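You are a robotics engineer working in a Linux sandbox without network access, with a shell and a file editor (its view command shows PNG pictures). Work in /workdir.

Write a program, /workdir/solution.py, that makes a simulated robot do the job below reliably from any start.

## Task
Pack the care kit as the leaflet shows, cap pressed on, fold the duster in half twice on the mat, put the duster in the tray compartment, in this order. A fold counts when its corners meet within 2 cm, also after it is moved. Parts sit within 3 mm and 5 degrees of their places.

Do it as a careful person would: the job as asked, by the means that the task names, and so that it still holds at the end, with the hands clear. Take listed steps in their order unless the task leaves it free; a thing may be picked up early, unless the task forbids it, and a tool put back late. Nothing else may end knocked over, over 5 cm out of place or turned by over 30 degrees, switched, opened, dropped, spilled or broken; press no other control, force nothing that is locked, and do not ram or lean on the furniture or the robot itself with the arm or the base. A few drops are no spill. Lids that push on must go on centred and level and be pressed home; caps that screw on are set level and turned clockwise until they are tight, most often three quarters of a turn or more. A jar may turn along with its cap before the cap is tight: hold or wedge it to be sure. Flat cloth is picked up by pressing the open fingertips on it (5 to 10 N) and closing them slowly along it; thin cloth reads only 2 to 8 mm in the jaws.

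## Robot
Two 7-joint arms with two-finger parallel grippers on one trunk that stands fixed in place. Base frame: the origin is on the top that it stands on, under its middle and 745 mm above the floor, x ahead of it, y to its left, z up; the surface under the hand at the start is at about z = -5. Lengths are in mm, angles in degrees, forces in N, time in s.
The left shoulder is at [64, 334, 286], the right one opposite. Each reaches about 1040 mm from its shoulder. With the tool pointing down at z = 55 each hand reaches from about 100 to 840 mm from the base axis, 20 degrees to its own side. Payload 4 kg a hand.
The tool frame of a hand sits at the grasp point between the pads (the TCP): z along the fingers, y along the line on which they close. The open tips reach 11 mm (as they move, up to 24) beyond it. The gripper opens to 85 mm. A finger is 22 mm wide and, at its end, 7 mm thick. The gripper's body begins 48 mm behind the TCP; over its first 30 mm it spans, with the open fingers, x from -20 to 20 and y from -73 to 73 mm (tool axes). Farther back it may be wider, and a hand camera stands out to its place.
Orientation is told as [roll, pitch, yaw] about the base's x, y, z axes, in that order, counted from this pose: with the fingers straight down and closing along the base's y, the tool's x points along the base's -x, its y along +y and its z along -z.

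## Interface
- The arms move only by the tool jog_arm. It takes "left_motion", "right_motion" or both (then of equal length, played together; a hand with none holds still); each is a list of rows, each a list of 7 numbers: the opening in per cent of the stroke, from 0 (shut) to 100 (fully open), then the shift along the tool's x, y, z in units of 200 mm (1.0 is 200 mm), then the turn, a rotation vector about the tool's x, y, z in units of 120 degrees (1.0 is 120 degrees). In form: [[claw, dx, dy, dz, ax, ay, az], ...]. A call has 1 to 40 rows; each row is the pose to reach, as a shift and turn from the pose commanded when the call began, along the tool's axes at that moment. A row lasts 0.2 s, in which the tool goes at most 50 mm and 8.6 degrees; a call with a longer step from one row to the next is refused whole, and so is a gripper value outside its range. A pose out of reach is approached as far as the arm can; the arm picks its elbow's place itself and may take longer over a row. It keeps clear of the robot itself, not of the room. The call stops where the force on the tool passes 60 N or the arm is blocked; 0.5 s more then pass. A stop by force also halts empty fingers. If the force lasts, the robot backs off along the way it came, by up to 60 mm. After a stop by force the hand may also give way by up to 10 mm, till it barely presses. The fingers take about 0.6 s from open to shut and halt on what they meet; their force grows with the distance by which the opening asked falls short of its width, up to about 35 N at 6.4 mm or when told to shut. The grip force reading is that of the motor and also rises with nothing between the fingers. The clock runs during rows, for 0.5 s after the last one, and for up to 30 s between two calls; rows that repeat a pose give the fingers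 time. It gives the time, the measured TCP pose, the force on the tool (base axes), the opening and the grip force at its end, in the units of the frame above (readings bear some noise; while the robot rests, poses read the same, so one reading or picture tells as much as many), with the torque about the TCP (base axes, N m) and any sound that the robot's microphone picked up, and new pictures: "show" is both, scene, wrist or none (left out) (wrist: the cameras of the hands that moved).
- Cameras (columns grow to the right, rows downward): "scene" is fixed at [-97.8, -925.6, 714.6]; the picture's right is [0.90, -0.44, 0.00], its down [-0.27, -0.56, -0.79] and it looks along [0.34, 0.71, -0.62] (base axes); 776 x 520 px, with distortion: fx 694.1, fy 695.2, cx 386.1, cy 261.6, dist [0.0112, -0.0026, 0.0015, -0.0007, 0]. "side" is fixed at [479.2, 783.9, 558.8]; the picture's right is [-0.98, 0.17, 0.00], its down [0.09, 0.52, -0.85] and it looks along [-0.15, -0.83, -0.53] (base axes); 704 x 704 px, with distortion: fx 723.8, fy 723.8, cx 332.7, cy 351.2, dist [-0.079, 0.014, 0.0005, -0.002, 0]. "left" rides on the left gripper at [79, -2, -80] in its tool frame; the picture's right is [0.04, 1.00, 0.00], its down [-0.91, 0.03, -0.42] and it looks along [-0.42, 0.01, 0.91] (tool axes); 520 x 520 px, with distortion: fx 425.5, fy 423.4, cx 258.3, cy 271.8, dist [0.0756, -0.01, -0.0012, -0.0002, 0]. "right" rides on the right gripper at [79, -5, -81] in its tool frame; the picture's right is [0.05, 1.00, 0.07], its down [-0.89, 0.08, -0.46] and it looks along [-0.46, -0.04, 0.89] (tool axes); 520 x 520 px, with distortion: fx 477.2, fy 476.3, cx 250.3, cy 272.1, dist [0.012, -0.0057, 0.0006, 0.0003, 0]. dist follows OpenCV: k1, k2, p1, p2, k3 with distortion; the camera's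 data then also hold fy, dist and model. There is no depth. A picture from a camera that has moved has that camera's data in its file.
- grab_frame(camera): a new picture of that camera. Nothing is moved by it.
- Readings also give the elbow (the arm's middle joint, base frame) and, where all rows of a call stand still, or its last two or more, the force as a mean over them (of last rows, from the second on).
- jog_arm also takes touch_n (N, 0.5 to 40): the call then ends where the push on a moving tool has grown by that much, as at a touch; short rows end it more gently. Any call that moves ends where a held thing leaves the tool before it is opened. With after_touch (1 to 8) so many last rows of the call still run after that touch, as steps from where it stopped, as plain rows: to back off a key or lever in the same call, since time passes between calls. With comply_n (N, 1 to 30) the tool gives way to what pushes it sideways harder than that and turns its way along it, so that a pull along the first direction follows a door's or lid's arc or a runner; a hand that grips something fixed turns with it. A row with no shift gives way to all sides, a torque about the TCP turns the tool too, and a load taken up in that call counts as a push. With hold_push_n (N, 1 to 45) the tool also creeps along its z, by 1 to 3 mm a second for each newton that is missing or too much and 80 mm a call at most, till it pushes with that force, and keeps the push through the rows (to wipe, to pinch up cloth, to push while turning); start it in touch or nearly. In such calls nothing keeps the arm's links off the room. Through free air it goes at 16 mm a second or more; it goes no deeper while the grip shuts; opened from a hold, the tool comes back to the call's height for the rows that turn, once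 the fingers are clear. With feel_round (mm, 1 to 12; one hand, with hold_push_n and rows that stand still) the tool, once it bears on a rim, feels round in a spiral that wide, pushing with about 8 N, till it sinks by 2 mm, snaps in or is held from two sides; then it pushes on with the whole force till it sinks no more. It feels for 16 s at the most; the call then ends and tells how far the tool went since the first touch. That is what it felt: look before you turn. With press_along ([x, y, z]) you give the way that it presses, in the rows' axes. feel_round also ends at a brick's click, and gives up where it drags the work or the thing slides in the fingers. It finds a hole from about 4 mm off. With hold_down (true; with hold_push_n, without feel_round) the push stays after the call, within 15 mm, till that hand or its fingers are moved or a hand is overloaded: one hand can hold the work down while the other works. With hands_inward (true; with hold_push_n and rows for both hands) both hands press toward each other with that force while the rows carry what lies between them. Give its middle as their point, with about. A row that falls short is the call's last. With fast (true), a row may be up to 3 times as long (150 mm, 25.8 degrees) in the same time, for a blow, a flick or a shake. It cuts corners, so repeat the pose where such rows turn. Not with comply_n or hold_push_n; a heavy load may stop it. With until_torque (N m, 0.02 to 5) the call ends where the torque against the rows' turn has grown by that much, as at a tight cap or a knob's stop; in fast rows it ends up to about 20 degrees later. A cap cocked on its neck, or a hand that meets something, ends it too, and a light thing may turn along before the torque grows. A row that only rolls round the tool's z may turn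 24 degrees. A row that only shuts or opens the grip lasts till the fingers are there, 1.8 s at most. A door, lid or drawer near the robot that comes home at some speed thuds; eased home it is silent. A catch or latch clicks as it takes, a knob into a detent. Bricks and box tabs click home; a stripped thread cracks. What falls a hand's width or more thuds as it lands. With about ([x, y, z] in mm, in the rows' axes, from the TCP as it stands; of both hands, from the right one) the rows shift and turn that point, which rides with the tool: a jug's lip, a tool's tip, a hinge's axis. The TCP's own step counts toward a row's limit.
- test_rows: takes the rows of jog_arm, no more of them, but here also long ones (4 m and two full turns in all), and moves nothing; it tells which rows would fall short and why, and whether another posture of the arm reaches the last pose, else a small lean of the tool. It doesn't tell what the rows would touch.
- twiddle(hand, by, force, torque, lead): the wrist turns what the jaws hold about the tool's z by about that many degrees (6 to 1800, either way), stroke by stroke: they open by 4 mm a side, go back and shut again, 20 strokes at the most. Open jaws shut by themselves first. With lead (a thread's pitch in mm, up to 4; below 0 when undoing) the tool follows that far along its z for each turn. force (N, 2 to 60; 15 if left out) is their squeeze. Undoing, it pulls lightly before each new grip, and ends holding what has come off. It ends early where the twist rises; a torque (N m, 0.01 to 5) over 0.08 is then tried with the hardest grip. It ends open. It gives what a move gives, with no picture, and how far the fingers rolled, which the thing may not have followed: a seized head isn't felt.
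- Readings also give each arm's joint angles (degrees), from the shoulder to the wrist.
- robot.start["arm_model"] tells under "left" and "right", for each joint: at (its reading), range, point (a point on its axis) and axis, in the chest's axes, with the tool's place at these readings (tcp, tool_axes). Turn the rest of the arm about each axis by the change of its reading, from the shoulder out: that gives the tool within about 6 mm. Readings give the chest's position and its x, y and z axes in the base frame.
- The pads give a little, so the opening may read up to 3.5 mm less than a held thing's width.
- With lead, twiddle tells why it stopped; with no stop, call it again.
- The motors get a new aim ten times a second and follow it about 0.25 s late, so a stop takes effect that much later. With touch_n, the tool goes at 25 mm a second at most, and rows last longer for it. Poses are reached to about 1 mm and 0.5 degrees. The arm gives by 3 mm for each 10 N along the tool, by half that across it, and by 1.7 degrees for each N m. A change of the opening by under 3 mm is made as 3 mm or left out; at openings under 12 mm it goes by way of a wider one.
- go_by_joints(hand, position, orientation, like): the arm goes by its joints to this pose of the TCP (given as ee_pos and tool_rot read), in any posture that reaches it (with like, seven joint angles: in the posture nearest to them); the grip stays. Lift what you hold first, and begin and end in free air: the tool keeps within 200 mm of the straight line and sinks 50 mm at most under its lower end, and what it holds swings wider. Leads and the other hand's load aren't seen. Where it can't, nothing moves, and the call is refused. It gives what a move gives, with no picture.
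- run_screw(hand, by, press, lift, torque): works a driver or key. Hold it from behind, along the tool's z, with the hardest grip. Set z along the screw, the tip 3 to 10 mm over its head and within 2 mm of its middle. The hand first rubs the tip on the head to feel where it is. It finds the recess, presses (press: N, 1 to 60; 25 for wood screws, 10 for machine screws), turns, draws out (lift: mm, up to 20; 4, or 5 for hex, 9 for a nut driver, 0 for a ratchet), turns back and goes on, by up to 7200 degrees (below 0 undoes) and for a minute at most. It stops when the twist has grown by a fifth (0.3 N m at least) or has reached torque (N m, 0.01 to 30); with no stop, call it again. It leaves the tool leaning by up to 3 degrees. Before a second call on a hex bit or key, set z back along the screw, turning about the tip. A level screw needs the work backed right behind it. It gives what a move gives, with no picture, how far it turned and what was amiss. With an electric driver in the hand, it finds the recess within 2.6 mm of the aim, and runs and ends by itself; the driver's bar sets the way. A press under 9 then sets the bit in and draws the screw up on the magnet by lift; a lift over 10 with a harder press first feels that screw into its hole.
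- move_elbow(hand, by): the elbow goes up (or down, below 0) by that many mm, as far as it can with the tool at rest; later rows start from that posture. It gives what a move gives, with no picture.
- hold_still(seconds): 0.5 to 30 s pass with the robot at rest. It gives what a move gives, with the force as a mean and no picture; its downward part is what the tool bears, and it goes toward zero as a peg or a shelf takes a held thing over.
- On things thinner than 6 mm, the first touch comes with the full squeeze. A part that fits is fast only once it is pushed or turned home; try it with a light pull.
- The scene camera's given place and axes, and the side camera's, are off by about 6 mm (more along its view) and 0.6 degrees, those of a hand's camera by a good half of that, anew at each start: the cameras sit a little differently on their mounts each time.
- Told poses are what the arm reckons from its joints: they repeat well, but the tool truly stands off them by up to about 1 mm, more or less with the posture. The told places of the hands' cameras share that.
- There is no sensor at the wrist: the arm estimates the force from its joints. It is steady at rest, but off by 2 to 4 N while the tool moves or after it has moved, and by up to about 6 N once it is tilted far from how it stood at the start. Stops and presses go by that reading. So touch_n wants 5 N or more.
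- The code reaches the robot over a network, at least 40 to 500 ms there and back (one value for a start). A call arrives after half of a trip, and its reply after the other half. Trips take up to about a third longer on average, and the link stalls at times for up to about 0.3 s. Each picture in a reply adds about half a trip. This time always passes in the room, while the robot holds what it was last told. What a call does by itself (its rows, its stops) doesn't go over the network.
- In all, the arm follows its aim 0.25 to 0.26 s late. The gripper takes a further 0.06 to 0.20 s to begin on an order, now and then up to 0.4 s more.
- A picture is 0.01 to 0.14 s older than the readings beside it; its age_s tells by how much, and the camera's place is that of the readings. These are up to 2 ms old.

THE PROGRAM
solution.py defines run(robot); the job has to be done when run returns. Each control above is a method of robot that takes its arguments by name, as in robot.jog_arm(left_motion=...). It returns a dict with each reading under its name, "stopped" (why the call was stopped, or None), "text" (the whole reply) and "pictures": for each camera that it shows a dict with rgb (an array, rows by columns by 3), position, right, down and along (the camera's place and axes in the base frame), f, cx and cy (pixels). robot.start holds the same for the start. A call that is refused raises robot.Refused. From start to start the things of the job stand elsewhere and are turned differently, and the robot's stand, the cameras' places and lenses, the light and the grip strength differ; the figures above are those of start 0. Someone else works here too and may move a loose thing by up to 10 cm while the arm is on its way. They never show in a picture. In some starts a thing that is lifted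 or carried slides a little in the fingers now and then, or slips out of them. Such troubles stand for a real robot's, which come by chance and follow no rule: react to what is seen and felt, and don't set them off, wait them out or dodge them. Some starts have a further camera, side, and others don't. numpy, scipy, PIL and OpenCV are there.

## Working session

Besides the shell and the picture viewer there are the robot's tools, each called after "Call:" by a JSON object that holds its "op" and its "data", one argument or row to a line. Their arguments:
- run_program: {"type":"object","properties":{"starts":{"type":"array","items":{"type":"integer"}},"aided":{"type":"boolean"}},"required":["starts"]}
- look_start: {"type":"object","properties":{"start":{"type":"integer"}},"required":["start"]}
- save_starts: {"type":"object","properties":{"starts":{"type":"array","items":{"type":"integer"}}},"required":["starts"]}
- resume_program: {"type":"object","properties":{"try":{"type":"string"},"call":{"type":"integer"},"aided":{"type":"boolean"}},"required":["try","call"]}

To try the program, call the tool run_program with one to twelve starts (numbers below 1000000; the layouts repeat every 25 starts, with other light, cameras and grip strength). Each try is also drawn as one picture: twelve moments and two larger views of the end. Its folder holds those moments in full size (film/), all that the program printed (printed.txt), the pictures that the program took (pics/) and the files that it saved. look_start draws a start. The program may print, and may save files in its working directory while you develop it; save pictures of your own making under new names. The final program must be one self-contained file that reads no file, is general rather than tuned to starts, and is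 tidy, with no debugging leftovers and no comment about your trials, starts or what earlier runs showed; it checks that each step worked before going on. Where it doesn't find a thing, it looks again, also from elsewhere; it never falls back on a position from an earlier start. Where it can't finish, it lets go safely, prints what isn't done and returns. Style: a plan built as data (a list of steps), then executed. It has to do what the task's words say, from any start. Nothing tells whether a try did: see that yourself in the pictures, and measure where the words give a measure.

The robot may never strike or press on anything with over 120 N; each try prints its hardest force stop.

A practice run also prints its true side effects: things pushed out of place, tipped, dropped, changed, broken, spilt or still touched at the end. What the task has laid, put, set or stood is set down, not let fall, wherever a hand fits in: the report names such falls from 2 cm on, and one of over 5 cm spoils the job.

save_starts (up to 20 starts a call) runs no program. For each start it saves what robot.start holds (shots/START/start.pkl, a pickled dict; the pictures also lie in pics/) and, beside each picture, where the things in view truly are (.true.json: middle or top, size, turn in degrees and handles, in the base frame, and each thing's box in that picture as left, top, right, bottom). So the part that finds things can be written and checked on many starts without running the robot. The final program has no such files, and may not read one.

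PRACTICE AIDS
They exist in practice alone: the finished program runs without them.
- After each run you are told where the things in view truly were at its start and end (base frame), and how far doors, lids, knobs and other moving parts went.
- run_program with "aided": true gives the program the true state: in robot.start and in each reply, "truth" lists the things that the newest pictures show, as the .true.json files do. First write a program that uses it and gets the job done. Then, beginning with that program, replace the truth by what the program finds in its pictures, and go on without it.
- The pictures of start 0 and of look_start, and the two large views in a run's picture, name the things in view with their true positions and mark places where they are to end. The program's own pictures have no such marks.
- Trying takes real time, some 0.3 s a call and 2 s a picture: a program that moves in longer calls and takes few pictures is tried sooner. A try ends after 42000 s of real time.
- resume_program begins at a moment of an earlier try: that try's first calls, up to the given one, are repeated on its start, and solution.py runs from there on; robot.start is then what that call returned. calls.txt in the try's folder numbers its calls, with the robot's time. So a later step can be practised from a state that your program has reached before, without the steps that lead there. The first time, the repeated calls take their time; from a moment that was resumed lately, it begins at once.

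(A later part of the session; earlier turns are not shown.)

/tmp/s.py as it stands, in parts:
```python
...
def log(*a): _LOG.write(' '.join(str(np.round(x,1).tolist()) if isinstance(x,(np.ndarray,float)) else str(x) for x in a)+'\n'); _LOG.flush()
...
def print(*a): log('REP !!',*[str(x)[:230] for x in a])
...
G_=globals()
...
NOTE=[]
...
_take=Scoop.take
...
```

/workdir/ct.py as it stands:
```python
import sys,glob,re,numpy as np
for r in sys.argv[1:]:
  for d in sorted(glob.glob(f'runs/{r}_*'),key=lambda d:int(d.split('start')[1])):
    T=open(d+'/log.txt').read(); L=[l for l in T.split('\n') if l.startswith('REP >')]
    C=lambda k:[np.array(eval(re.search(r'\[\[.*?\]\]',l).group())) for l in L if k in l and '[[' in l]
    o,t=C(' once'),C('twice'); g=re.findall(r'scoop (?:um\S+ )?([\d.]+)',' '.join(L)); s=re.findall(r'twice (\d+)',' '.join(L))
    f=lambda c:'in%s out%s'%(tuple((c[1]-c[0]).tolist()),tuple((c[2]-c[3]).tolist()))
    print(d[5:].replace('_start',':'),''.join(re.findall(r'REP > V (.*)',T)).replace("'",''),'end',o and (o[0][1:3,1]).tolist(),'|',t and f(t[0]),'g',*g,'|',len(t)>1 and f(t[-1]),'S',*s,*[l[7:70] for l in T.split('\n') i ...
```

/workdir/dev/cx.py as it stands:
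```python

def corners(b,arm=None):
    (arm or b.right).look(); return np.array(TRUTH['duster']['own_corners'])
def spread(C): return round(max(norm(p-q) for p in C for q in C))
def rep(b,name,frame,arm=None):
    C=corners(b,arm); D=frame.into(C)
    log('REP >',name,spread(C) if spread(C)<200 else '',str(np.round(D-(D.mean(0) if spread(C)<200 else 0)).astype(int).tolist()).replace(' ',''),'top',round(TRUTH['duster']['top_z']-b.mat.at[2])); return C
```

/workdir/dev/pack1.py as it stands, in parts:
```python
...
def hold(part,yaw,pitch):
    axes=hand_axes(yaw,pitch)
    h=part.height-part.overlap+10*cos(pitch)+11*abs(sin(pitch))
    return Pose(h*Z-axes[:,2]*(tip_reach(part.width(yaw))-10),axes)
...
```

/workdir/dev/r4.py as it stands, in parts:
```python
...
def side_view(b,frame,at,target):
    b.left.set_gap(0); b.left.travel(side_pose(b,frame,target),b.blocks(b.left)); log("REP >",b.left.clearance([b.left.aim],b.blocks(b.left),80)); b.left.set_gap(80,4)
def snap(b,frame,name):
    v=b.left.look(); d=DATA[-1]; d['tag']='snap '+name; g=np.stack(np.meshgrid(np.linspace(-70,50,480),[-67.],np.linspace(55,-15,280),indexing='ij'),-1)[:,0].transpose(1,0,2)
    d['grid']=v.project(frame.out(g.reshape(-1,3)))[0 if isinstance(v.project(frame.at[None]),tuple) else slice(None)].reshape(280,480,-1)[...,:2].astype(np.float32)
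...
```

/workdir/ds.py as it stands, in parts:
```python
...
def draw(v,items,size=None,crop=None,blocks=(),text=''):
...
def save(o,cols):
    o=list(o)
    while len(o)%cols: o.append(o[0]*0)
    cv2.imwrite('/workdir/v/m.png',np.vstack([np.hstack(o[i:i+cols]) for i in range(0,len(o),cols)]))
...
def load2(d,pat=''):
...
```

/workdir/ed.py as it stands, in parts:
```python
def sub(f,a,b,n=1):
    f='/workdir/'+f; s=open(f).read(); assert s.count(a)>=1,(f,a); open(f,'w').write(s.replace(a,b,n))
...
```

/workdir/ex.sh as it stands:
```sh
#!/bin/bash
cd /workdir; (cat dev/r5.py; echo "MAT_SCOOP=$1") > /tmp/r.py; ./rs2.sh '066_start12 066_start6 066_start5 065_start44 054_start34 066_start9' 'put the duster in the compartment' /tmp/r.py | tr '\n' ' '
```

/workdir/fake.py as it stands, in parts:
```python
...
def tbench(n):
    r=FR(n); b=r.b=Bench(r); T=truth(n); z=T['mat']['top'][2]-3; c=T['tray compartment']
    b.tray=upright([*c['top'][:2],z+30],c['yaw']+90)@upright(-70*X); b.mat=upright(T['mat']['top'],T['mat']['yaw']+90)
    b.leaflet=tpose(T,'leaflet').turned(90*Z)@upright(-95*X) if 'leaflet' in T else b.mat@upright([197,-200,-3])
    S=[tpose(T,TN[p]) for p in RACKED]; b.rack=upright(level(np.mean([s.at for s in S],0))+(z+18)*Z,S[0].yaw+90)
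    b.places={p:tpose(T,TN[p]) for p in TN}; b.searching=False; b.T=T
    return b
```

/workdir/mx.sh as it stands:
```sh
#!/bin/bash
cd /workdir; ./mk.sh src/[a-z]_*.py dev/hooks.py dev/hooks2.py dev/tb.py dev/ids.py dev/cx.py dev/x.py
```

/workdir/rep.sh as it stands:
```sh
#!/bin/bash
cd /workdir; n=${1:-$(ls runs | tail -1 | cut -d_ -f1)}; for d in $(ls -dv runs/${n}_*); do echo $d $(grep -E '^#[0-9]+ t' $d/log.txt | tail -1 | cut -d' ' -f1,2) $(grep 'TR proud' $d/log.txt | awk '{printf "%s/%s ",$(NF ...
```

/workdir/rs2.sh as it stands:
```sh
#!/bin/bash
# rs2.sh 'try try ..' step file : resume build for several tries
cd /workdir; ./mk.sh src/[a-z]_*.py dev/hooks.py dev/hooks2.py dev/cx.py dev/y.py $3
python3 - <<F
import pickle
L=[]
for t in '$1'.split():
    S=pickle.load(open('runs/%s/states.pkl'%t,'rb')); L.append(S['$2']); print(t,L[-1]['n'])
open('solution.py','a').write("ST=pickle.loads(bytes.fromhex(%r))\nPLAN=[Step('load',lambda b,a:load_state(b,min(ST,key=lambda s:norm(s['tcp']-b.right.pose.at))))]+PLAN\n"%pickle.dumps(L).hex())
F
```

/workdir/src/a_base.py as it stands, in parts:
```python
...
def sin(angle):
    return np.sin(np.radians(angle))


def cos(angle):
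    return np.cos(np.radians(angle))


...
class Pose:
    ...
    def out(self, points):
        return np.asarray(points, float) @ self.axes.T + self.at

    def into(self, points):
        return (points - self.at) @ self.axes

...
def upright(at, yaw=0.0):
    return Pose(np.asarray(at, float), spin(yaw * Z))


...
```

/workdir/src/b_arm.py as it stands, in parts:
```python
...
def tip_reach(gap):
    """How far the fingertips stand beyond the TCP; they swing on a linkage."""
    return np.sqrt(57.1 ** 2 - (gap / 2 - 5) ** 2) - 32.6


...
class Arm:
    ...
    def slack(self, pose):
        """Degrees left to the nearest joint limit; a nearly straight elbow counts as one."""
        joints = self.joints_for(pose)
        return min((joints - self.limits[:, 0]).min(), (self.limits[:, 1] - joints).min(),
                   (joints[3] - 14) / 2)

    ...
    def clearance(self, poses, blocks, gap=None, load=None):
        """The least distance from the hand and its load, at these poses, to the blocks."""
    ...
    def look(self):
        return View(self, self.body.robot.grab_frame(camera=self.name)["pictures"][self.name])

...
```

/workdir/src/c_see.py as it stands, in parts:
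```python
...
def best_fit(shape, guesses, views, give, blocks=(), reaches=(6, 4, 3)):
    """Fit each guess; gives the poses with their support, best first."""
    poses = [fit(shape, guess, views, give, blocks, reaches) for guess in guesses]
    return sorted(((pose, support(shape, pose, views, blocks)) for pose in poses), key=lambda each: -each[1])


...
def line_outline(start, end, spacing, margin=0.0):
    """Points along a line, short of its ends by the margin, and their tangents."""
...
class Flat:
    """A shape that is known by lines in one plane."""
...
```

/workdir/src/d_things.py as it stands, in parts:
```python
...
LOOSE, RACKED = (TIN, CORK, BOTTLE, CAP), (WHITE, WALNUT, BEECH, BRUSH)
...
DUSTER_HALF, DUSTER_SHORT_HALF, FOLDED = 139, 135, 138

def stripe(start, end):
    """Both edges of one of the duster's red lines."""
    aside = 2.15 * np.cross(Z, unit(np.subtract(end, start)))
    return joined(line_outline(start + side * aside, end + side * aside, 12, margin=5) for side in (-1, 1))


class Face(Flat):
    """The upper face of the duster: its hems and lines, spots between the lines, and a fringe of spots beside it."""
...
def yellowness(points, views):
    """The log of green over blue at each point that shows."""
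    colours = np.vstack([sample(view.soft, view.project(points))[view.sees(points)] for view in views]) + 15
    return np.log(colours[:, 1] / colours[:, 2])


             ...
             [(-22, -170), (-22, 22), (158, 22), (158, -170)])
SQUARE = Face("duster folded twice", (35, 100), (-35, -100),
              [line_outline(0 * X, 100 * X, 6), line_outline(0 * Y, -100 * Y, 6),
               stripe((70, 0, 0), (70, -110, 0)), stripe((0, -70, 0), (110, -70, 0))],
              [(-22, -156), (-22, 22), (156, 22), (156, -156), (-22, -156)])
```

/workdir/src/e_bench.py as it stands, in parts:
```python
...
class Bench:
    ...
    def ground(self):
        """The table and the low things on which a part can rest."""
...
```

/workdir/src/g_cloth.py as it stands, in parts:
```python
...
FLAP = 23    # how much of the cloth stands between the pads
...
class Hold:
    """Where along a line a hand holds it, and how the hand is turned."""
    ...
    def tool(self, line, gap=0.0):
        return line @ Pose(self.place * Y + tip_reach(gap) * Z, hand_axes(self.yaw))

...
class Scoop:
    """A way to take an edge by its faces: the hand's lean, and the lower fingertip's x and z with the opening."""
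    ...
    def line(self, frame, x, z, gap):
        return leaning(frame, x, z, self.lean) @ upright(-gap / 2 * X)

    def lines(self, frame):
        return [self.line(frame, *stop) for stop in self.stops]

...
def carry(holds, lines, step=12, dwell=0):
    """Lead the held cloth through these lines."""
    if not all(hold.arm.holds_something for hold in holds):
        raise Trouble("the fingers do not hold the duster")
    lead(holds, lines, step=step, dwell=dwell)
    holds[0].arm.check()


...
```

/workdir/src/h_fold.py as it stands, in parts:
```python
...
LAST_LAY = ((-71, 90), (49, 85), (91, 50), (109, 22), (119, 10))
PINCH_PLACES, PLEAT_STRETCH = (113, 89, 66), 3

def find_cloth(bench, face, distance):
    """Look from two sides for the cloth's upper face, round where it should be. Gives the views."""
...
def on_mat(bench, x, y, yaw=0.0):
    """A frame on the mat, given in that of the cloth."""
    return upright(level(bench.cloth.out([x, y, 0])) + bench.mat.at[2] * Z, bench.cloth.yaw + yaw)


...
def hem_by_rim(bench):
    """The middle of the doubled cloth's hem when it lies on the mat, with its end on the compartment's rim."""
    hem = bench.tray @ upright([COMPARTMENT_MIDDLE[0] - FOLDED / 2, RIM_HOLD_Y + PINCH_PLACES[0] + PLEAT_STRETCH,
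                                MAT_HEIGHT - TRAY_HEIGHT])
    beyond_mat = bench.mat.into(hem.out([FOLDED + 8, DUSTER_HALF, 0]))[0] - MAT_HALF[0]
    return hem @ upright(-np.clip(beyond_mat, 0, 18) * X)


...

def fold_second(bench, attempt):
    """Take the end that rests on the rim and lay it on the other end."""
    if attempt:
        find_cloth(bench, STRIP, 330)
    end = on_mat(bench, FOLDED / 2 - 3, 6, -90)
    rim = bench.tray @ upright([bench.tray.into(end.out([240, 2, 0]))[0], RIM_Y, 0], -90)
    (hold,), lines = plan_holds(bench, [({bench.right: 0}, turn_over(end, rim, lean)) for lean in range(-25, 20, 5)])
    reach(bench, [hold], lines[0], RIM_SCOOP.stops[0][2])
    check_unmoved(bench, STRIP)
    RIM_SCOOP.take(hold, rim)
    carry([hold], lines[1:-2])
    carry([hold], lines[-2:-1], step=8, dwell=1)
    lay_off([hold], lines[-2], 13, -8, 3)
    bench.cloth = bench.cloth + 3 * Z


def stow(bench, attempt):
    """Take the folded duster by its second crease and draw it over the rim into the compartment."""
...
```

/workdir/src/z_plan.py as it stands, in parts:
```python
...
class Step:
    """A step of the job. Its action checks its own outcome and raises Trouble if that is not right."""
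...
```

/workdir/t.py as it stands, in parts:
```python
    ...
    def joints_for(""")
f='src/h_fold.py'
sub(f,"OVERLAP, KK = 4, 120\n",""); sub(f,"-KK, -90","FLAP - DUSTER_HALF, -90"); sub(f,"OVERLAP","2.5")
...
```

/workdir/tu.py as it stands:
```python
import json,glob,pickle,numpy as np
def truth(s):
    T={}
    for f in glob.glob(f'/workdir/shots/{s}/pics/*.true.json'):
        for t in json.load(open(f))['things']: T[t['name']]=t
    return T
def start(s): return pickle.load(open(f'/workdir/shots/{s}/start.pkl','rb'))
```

Call:
{"op": "resume_program", "data": {
  "try": "066_start12",
  "call": 76,
  "aided": true
}}

```text
start 12: the program ran to its end; ended at 232 s after 30 calls; force stops 0; side effects: none; picture: runs/067_start12/film.png
truly, at the start (base frame, mm): small wax tin middle [677.0, -493.0, 12.0], turned -166.0 degrees; cork block middle [428.0, -532.0, 15.0], turned -44.0 degrees; oil bottle middle [730.0, -245.0, 40.0], turned -137.0 degrees; wax brush middle [602.0, -433.0, 47.0], turned -43.0 degrees; beech wax stick middle [670.0, -360.0, 32.0], turned -43.0 degrees; walnut wax stick middle [636.0, -396.0, 32.0], turned -43.0 degrees; white wax stick middle [568.0, -470.0, 32.0], turned -43.0 degrees; bottle cap middle [778.0, -207.0, 7.0], turned -150.0 degrees; duster middle [266.0, -37.0, 2.0], its own corners [[75.0, -70.0, 2.0], [293.0, -229.0, 2.0], [458.0, -6.0, 2.0], [239.0, 155.0, 2.0]], 99% lying open; mat top [248.0, -6.0, 1.0], turned -43.0 degrees; tray compartment top [532.0, -177.0, 4.0], turned -41.0 degrees; leaflet middle [598.0, 72.0, 131.0], turned -43.0 degrees; wooden tray middle [485.0, -230.0, 13.0], turned -41.0 degrees
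truly, at the end (base frame, mm): small wax tin middle [677.0, -493.0, 12.0], turned -166.0 degrees; cork block middle [428.0, -532.0, 15.0], turned -44.0 degrees; oil bottle middle [730.0, -245.0, 40.0], turned -137.0 degrees; wax brush middle [602.0, -433.0, 47.0], turned -43.0 degrees; beech wax stick middle [670.0, -360.0, 32.0], turned -43.0 degrees; walnut wax stick middle [636.0, -396.0, 32.0], turned -43.0 degrees; white wax stick middle [568.0, -470.0, 32.0], turned -43.0 degrees; bottle cap middle [778.0, -207.0, 7.0], turned -150.0 degrees; duster middle [524.0, -173.0, 7.0], its own corners [[422.0, -168.0, 8.0], [443.0, -183.0, 7.0], [443.0, -185.0, 7.0], [424.0, -170.0, 5.0]], 28% lying open; mat top [248.0, -6.0, 1.0], turned -43.0 degrees; tray compartment top [532.0, -177.0, 4.0], turned -41.0 degrees; wooden tray middle [485.0, -230.0, 13.0], turned -41.0 degrees; leaflet middle [598.0, 72.0, 131.0], turned -43.0 degrees
```

```bash
cd /workdir && ./rep.sh
```

```text
runs/067_start12 #29 t231.6
> twice 7 [[-1,2],[4,-2],[3,-4],[-1,-3]] d [0,0] s0.67 y1.09/-0.28
> twice 27 [[-1,23],[3,-2],[1,-3],[-1,21]] d [4,-3] s0.57 y1.10/0.64 scoop 2.9
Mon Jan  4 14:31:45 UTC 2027
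```

```bash
cd /workdir && cat sn.py; sed -n '1,/^def exp/p' dev/r4.py | sed '$d' > dev/r5.py; cat >> dev/r5.py <<'E'
SIDE=False
def exp(bench,a):
    bench.cloth = hem_by_rim(bench) @ upright([-3, DUSTER_HALF, 5])
    v=find_cloth(bench,SQUARE,330); bench.cloth_tone=np.median(yellowness(bench.cloth.out(SQUARE.spots), v))
    if SIDE:
        def take(S,hold,crease):
            side_view(bench,crease,0,(0,-67,12))
            for k in range(1,len(S.stops)):
                _take(Scoop(S.lean,S.stops[k-1:k+1]),hold,crease); snap(bench,crease,'%s g%.1f'%(S.stops[k],hold.arm.gap))
            NOTE.append(hold.arm.gap)
        Scoop.take=take
    stow(bench,0); find_cloth(bench,SQUARE,330)
PLAN=[Step('exp',exp,(),1)]
E
./ex.sh 'Scoop(30,((38,10,70),(34,3.8,70),(20,3.8,70),(12,3.8,70),(4,3.8,70),(1,9,60),(-2,14,50),(-2,14,30),(-2,14,15),(-2,14,0))); SIDE=True'
```

```text
import sys,pickle,cv2,numpy as np,glob
ims=[]
for r in sys.argv[1:]:
  for d in pickle.load(open(glob.glob(f'runs/{r}*')[0]+'/data.pkl','rb')):
    if 'grid' in d:
        im=cv2.remap(np.ascontiguousarray(cv2.imdecode(d['pic']['rgb'],1)[...,::-1]),d['grid'],None,cv2.INTER_CUBIC)
        for x in range(-60,50,10): cv2.line(im,((x+70)*4,217),((x+70)*4,223+6*(x==0)),(255,255,255))
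        cv2.putText(im,d['tag'][5:],(3,270),0,.5,(255,255,255),1); ims.append(im)
ims+=[0*ims[0]]*(-len(ims)%3)
cv2.imwrite('v/m.png',np.vstack([np.hstack(ims[i:i+3]) for i in range(0,len(ims),3)]))
066_start12 76 066_start6 74 066_start5 74 065_start44 460 054_start34 464 066_start9 74 
```

Call:
{"op": "resume_program", "data": {
  "try": "066_start12",
  "call": 76,
  "aided": true
}}

```text
start 12: the program ran to its end; ended at 294 s after 57 calls; force stops 0; side effects: none; picture: runs/068_start12/film.png
truly, at the start (base frame, mm): small wax tin middle [677.0, -493.0, 12.0], turned -166.0 degrees; cork block middle [428.0, -532.0, 15.0], turned -44.0 degrees; oil bottle middle [730.0, -245.0, 40.0], turned -137.0 degrees; wax brush middle [602.0, -433.0, 47.0], turned -43.0 degrees; beech wax stick middle [670.0, -360.0, 32.0], turned -43.0 degrees; walnut wax stick middle [636.0, -396.0, 32.0], turned -43.0 degrees; white wax stick middle [568.0, -470.0, 32.0], turned -43.0 degrees; bottle cap middle [778.0, -207.0, 7.0], turned -150.0 degrees; duster middle [266.0, -37.0, 2.0], its own corners [[75.0, -70.0, 2.0], [293.0, -229.0, 2.0], [458.0, -6.0, 2.0], [239.0, 155.0, 2.0]], 99% lying open; mat top [248.0, -6.0, 1.0], turned -43.0 degrees; tray compartment top [532.0, -177.0, 4.0], turned -41.0 degrees; leaflet middle [598.0, 72.0, 131.0], turned -43.0 degrees; wooden tray middle [485.0, -230.0, 13.0], turned -41.0 degrees
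truly, at the end (base frame, mm): small wax tin middle [677.0, -493.0, 12.0], turned -166.0 degrees; cork block middle [428.0, -532.0, 15.0], turned -44.0 degrees; oil bottle middle [730.0, -245.0, 40.0], turned -137.0 degrees; wax brush middle [602.0, -433.0, 47.0], turned -43.0 degrees; beech wax stick middle [670.0, -360.0, 32.0], turned -43.0 degrees; walnut wax stick middle [636.0, -396.0, 32.0], turned -43.0 degrees; white wax stick middle [568.0, -470.0, 32.0], turned -43.0 degrees; bottle cap middle [778.0, -207.0, 7.0], turned -150.0 degrees; duster middle [531.0, -168.0, 7.0], its own corners [[427.0, -162.0, 8.0], [451.0, -164.0, 7.0], [451.0, -166.0, 7.0], [431.0, -166.0, 5.0]], 28% lying open; mat top [248.0, -6.0, 1.0], turned -43.0 degrees; tray compartment top [532.0, -177.0, 4.0], turned -41.0 degrees; wooden tray middle [485.0, -230.0, 13.0], turned -41.0 degrees; leaflet middle [598.0, 72.0, 131.0], turned -43.0 degrees
```

```bash
cd /workdir && ./rep.sh; python3 sn.py
```

```text
runs/068_start12 #56 t294.1
> twice 7 [[-1,2],[4,-2],[3,-4],[-1,-3]] d [-1,0] s0.68 y1.09/-0.28
> side -25 -190 70 0 140
> 9.6
> twice 24 [[-6,1],[10,-17],[8,-19],[-6,-4]] d [17,19] s0.47 y1.10/0.19 2.3
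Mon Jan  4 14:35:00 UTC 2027Traceback (most recent call last):
  File "/workdir/sn.py", line 9, in <module>
    ims+=[0*ims[0]]*(-len(ims)%3)
            ~~~^^^
IndexError: list index out of range
```

View /workdir/v/m.png

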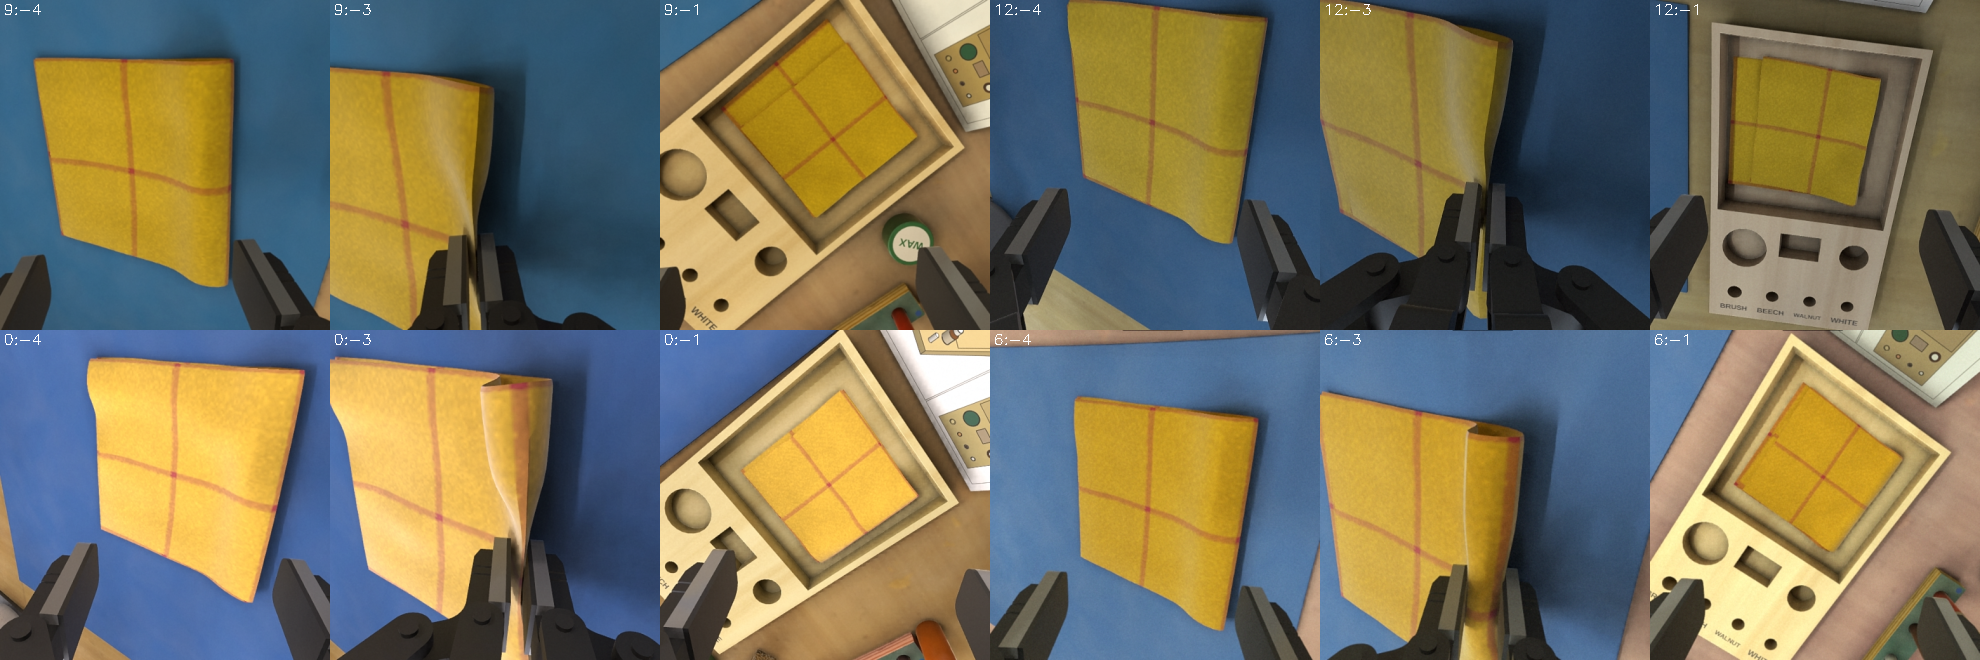

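```bash
cd /workdir && python3 sn.py 068
```

```text
(no output)
```

View /workdir/v/m.png

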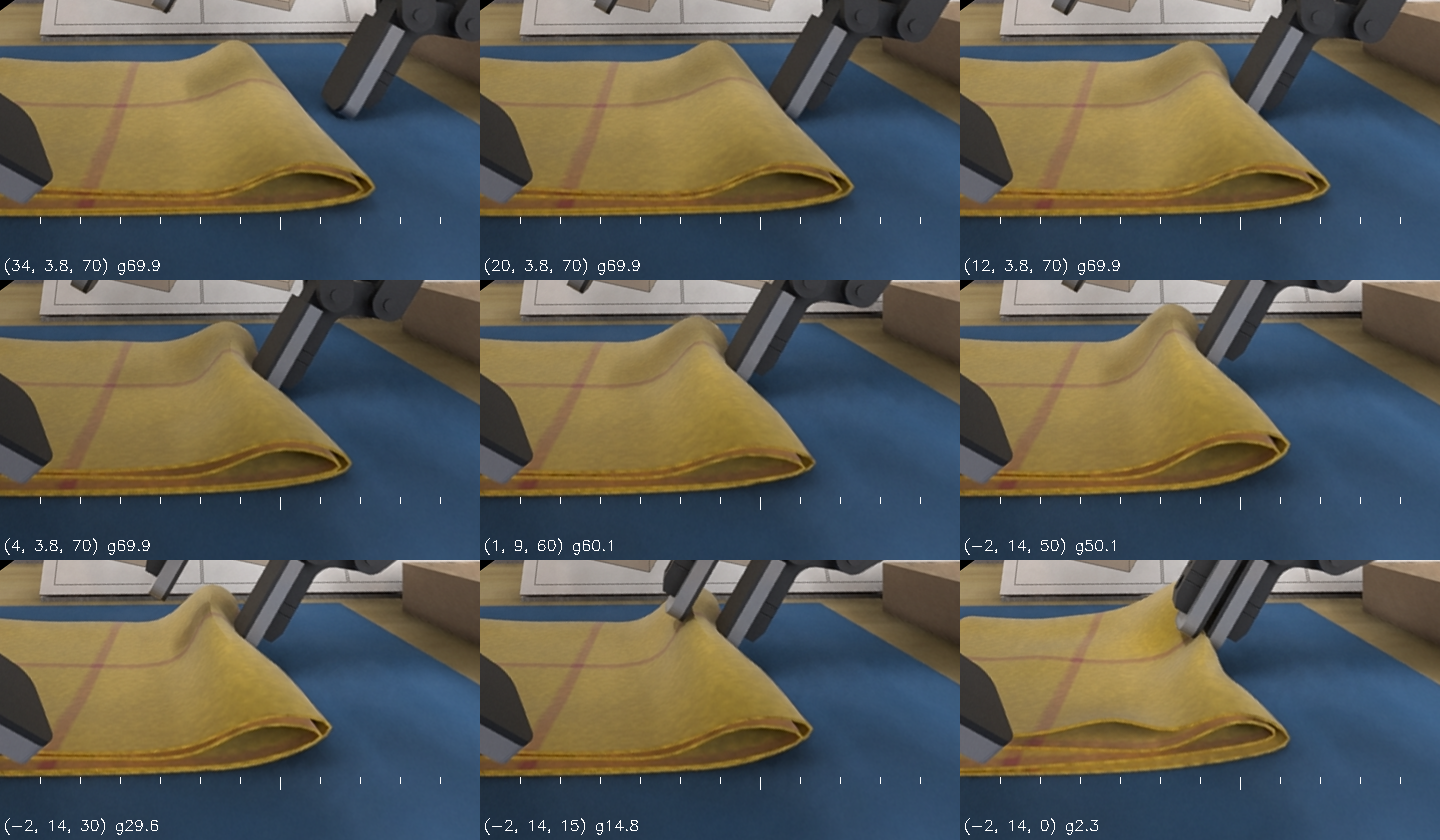

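```bash
cd /workdir && cat > t30.py <<'E'
from fake import *
for lean in (30,40,45,50,55):
  o=[]
  for n in range(25):
    b=tbench(n); b.packed=list(LOOSE+RACKED); b.cloth=hem_by_rim(b)@upright([-3,DUSTER_HALF-2,2])
    crease=on_mat(b,FOLDED/2,FLAP-DUSTER_HALF,-90); z=max(7.5*sin(lean),14*sin(lean)-6*cos(lean))
    S=Scoop(lean,((30,z+6,70),(30,z,70),(0,z,70),(0,z+4,0))); L=S.lines(crease)
    e=max(min(b.right.slack(Hold(b.right,0,y).tool(l,70)) for l in L) for y in(90,-90))
    o.append('%.0f'%e)
  print(lean,round(z,1),'clear %.1f'%b.right.clearance([Hold(b.right,0,90).tool(L[1],70)],b.ground()[3:],70),*o)
E
python3 t30.py; ./ex.sh 'Scoop(45,((32,12,70),(30,5.7,70),(20,5.7,70),(12,5.7,70),(4,5.7,70),(-2,5.7,70),(-2,5.7,40),(-2,6,25),(-2,7,12),(-2,8,0))); SIDE=True'
```

```text
30 3.7 clear 28.6 40 40 41 42 33 40 24 35 42 42 39 34 40 36 14 33 23 42 30 41 43 38 33 35 38
40 4.8 clear 17.5 37 35 38 38 29 43 24 31 39 41 33 31 42 30 14 29 23 38 24 41 39 41 30 29 33
45 5.7 clear 10.8 36 33 36 36 28 41 24 30 37 40 30 30 41 28 14 27 23 37 21 39 38 42 29 27 31
50 6.9 clear 5.3 36 31 34 35 27 39 24 29 35 39 28 29 39 26 15 27 23 36 19 37 37 41 29 25 29
55 8.0 clear 3.2 35 30 33 35 27 38 26 28 35 38 27 29 38 25 16 26 24 35 18 37 37 40 29 24 29
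066_start12 76 066_start6 74 066_start5 74 065_start44 460 054_start34 464 066_start9 74 
```

Call:
{"op": "resume_program", "data": {
  "try": "066_start12",
  "call": 76,
  "aided": true
}}

```text
start 12: the program ran to its end; ended at 292 s after 57 calls; force stops 0; side effects: none; picture: runs/069_start12/film.png
truly, at the start (base frame, mm): small wax tin middle [677.0, -493.0, 12.0], turned -166.0 degrees; cork block middle [428.0, -532.0, 15.0], turned -44.0 degrees; oil bottle middle [730.0, -245.0, 40.0], turned -137.0 degrees; wax brush middle [602.0, -433.0, 47.0], turned -43.0 degrees; beech wax stick middle [670.0, -360.0, 32.0], turned -43.0 degrees; walnut wax stick middle [636.0, -396.0, 32.0], turned -43.0 degrees; white wax stick middle [568.0, -470.0, 32.0], turned -43.0 degrees; bottle cap middle [778.0, -207.0, 7.0], turned -150.0 degrees; duster middle [266.0, -37.0, 2.0], its own corners [[75.0, -70.0, 2.0], [293.0, -229.0, 2.0], [458.0, -6.0, 2.0], [239.0, 155.0, 2.0]], 99% lying open; mat top [248.0, -6.0, 1.0], turned -43.0 degrees; tray compartment top [532.0, -177.0, 4.0], turned -41.0 degrees; leaflet middle [598.0, 72.0, 131.0], turned -43.0 degrees; wooden tray middle [485.0, -230.0, 13.0], turned -41.0 degrees
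truly, at the end (base frame, mm): small wax tin middle [677.0, -493.0, 12.0], turned -166.0 degrees; cork block middle [428.0, -532.0, 15.0], turned -44.0 degrees; oil bottle middle [730.0, -245.0, 40.0], turned -137.0 degrees; wax brush middle [602.0, -433.0, 47.0], turned -43.0 degrees; beech wax stick middle [670.0, -360.0, 32.0], turned -43.0 degrees; walnut wax stick middle [636.0, -396.0, 32.0], turned -43.0 degrees; white wax stick middle [568.0, -470.0, 32.0], turned -43.0 degrees; bottle cap middle [778.0, -207.0, 7.0], turned -150.0 degrees; duster middle [523.0, -166.0, 7.0], its own corners [[425.0, -160.0, 21.0], [443.0, -169.0, 8.0], [444.0, -173.0, 8.0], [425.0, -161.0, 12.0]], 30% lying open; mat top [248.0, -6.0, 1.0], turned -43.0 degrees; tray compartment top [532.0, -177.0, 4.0], turned -41.0 degrees; wooden tray middle [485.0, -230.0, 13.0], turned -41.0 degrees; leaflet middle [598.0, 72.0, 131.0], turned -43.0 degrees
```

```bash
cd /workdir && ./rep.sh; python3 sn.py 069; grep 'jog r' runs/069*/log.txt | tail -17 | head -11 | cut -d']' -f1,3,4 | cut -c1-90
```

```text
runs/069_start12 #56 t291.6
> twice 7 [[-1,2],[4,-2],[3,-4],[-1,-3]] d [-1,0] s0.68 y1.08/-0.28
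> side -25 -190 70 0 140
> 9.6
> twice 26 [[-2,-4],[5,-22],[3,-26],[-2,-4]] d [13,27] s0.58 y1.09/0.27 3.6
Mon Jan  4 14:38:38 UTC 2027
#29 t238.9 jog r  [354.9, -33.0, 42.8] F [1.2, 1.0, 0.0] gap 69.9 0.0 q [15, 52, -4, 101, 
#31 t239.8 jog r  [354.8, -33.0, 42.7] F [1.2, 1.0, 0.0] gap 69.9 0.0 q [15, 53, -4, 101, 
#32 t240.8 jog r  [351.1, -28.7, 42.5] F [0.9, 0.1, 0.0] gap 69.9 0.1 q [16, 52, -4, 101, 
#34 t241.7 jog r  [351.2, -28.8, 42.4] F [0.8, 0.1, 0.0] gap 69.9 0.0 q [16, 52, -4, 101, 
#35 t243.4 jog r  [361.8, -39.6, 36.3] F [-1.4, 0.9, 1.0] gap 40.4 0.1 q [14, 54, -4, 100,
#37 t244.3 jog r  [361.8, -39.5, 36.5] F [-1.3, 0.9, 1.0] gap 40.4 0.0 q [14, 54, -4, 100,
#38 t245.7 jog r  [366.0, -44.2, 32.2] F [0.0, 0.8, 1.1] gap 24.8 0.0 q [14, 54, -4, 99, -
#40 t246.6 jog r  [366.0, -44.1, 32.4] F [0.0, 0.8, 1.1] gap 24.8 0.0 q [14, 54, -4, 99, -
#41 t247.7 jog r  [370.1, -47.4, 29.3] F [-0.8, 0.3, 1.2] gap 11.6 0.0 q [13, 55, -4, 99, 
#43 t248.7 jog r  [370.1, -47.3, 29.4] F [-0.8, 0.4, 1.2] gap 11.6 0.0 q [13, 55, -4, 99, 
#44 t250.3 jog r  [373.8, -49.8, 29.7] F [0.0, 0.6, 10.2] gap 3.6 9.7 q [13, 55, -4, 98, -
```

View /workdir/v/m.png

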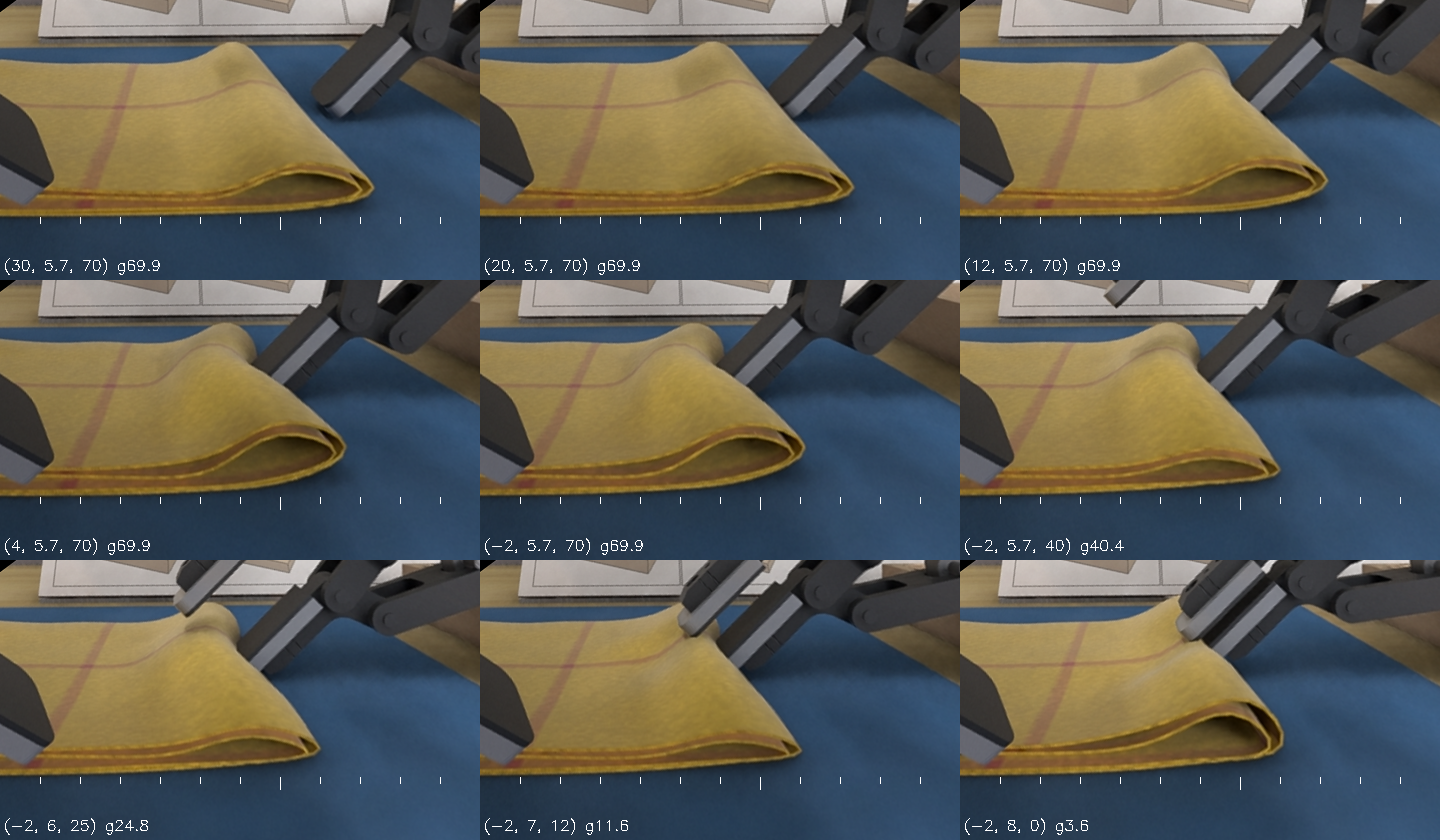

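```bash
cd /workdir && cat > t31.py <<'E'
from ds import *
o=[]
for r,ov in (('052_start5',13),('065_start44',13),('065_start28',10),('052_start0',9),('066_start19',9),('054_start35',-1),('066_start12',-1),('065_start36',0),('052_start6',0),('065_start41',1)):
    v=load2('runs/'+r,'fold_second/take')[0]
    g=Flat(*[line_outline((15,0,tip_reach(2)-f),(90,0,tip_reach(2)-f),5) for f in (0,23)])
    o.append(draw(v,[(g,v.tool)],360,text='%s %d'%(r,ov)))
save(o,5)
E
python3 t31.py
```

```text
(no output)
```

View /workdir/v/m.png

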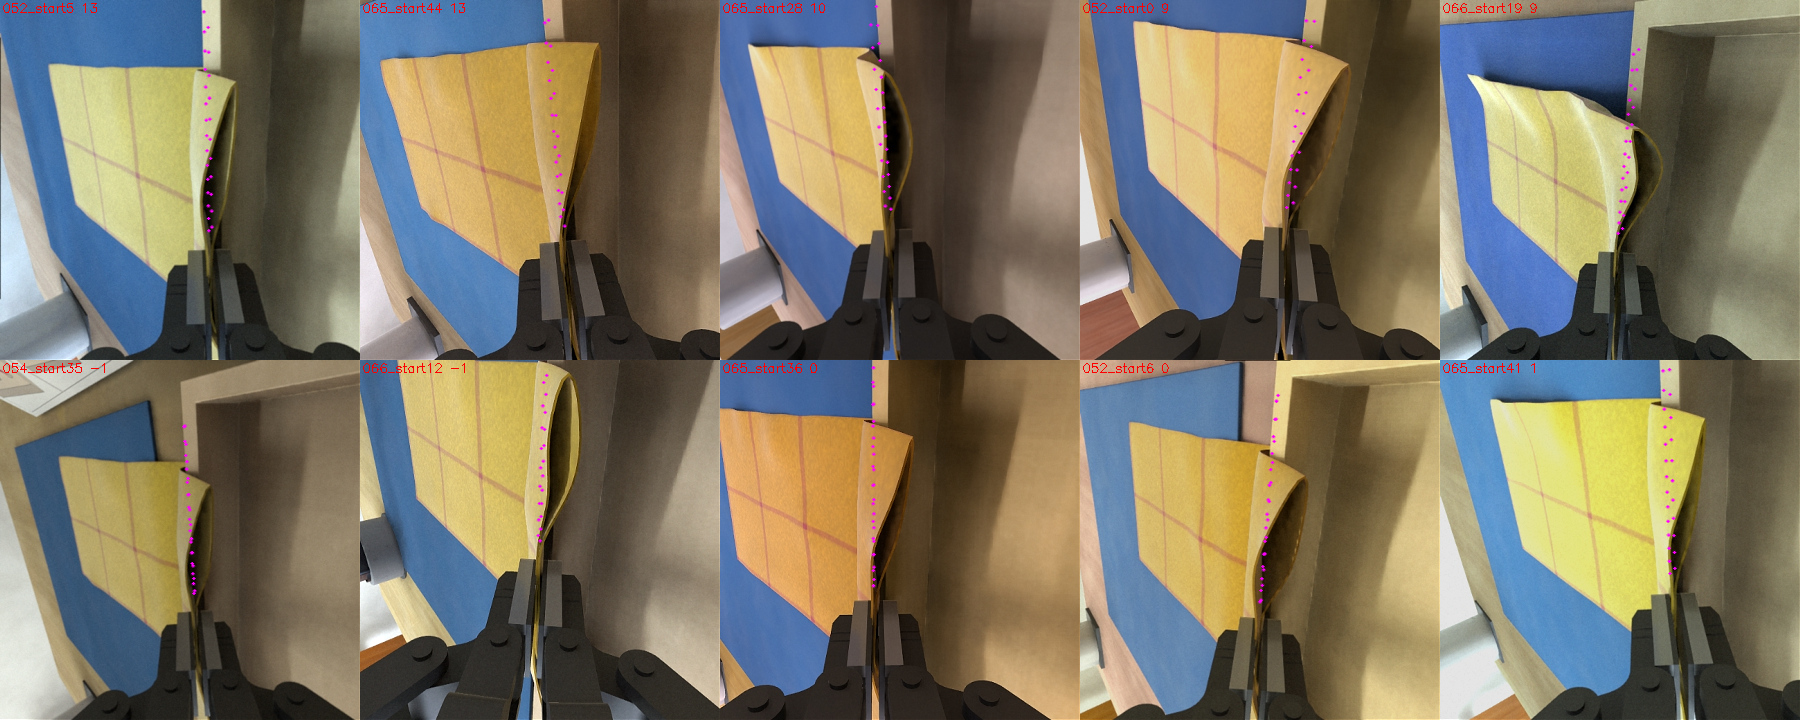

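```bash
cd /workdir && python3 - <<'E'
from ed import *
sub('src/h_fold.py','FOLDED / 2 - 3, 6, -90)','FOLDED / 2 - 3, -3, -90)')
sub('src/h_fold.py','''    lay_off([hold], lines[-2], 13, -8, 3)
''','''    last = lines[-2] + (OVERLAP - overlap_seen(bench)) * bench.cloth.axes[:, 1]
    carry([hold], [last], step=4, dwell=1)
    lay_off([hold], last, 13, -8, 3)
''')
sub('src/h_fold.py','def fold_second(','''def overlap_seen(bench):
    """How far the held upper half lies beyond the lower half, told by the line across it."""
    guesses = [bench.cloth @ upright([FOLDED / 2, y - 70, 3]) for y in range(-21, 16, 3)]
    pose, share = best_fit(CROSS_LINE, guesses, [bench.right.look()], (0, 3, 0, 0, 0, 3))[0]
    return bench.cloth.into(pose.at)[1] + 70 if share > 0.3 else -3


def fold_second(''')
sub('src/h_fold.py','''PINCH_PLACES, PLEAT''','''OVERLAP = 7    # the grip on the second crease draws the upper half back by about this much
PINCH_PLACES, PLEAT''')
sub('src/d_things.py','''def stripe(start, end):''','''def stripe(start, end, spacing=12):''')
sub('src/d_things.py','''end + side * aside, 12, margin=5)''','''end + side * aside, spacing, margin=5)''')
sub('src/d_things.py','''SQUARE = Face(''','''CROSS_LINE = Flat(stripe(-55 * X, 55 * X, 3))
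SQUARE = Face(''')
E
cat >> dev/cx.py <<'E'
_os=overlap_seen
def overlap_seen(b): G_['OB']=b; G_['OV']=_os(b); return OV
_lo=lay_off
def lay_off(H,line,gap,*a):
    if gap==13: log('REP > overlap',OV,_os(OB),'lean',round(np.degrees(np.arccos(line.axes[2,2]))))
    _lo(H,line,gap,*a)
E
sed -i "s/''.join(re.findall(r'REP > V (.\*)',T))/''.join(re.findall(r'REP > (?:V|overlap) (.*)',T))/" ct.py
./mx.sh; python3 dry.py 'range(25)' 2>/dev/null | cut -c1-110 | awk '{print $1,$3,$NF}' | tr '\n' ';'
```

```text
undefined OV overlap_seen
undefined OV lay_off
undefined OB lay_off
0 1.3 [];right 198. '_logged'];1 -7.0 [];2 4.5 [];right 226. '_logged'];3 -1.3 [];4 1.9 [];5 0.9 [];6 11.8 [];right 197. '_logged'];7 -5.6 [];8 4.8 [];9 2.2 [];10 3.8 [];11 6.6 [];12 8.9 [];13 3.9 [];14 6.2 [];15 3.2 [];16 11.8 [];17 4.6 [];18 0.0 [];19 2.8 [];right 233. '_logged'];20 -7.0 [];21 11.8 [];22 1.6 [];23 4.9 [];24 2.2 [];
```

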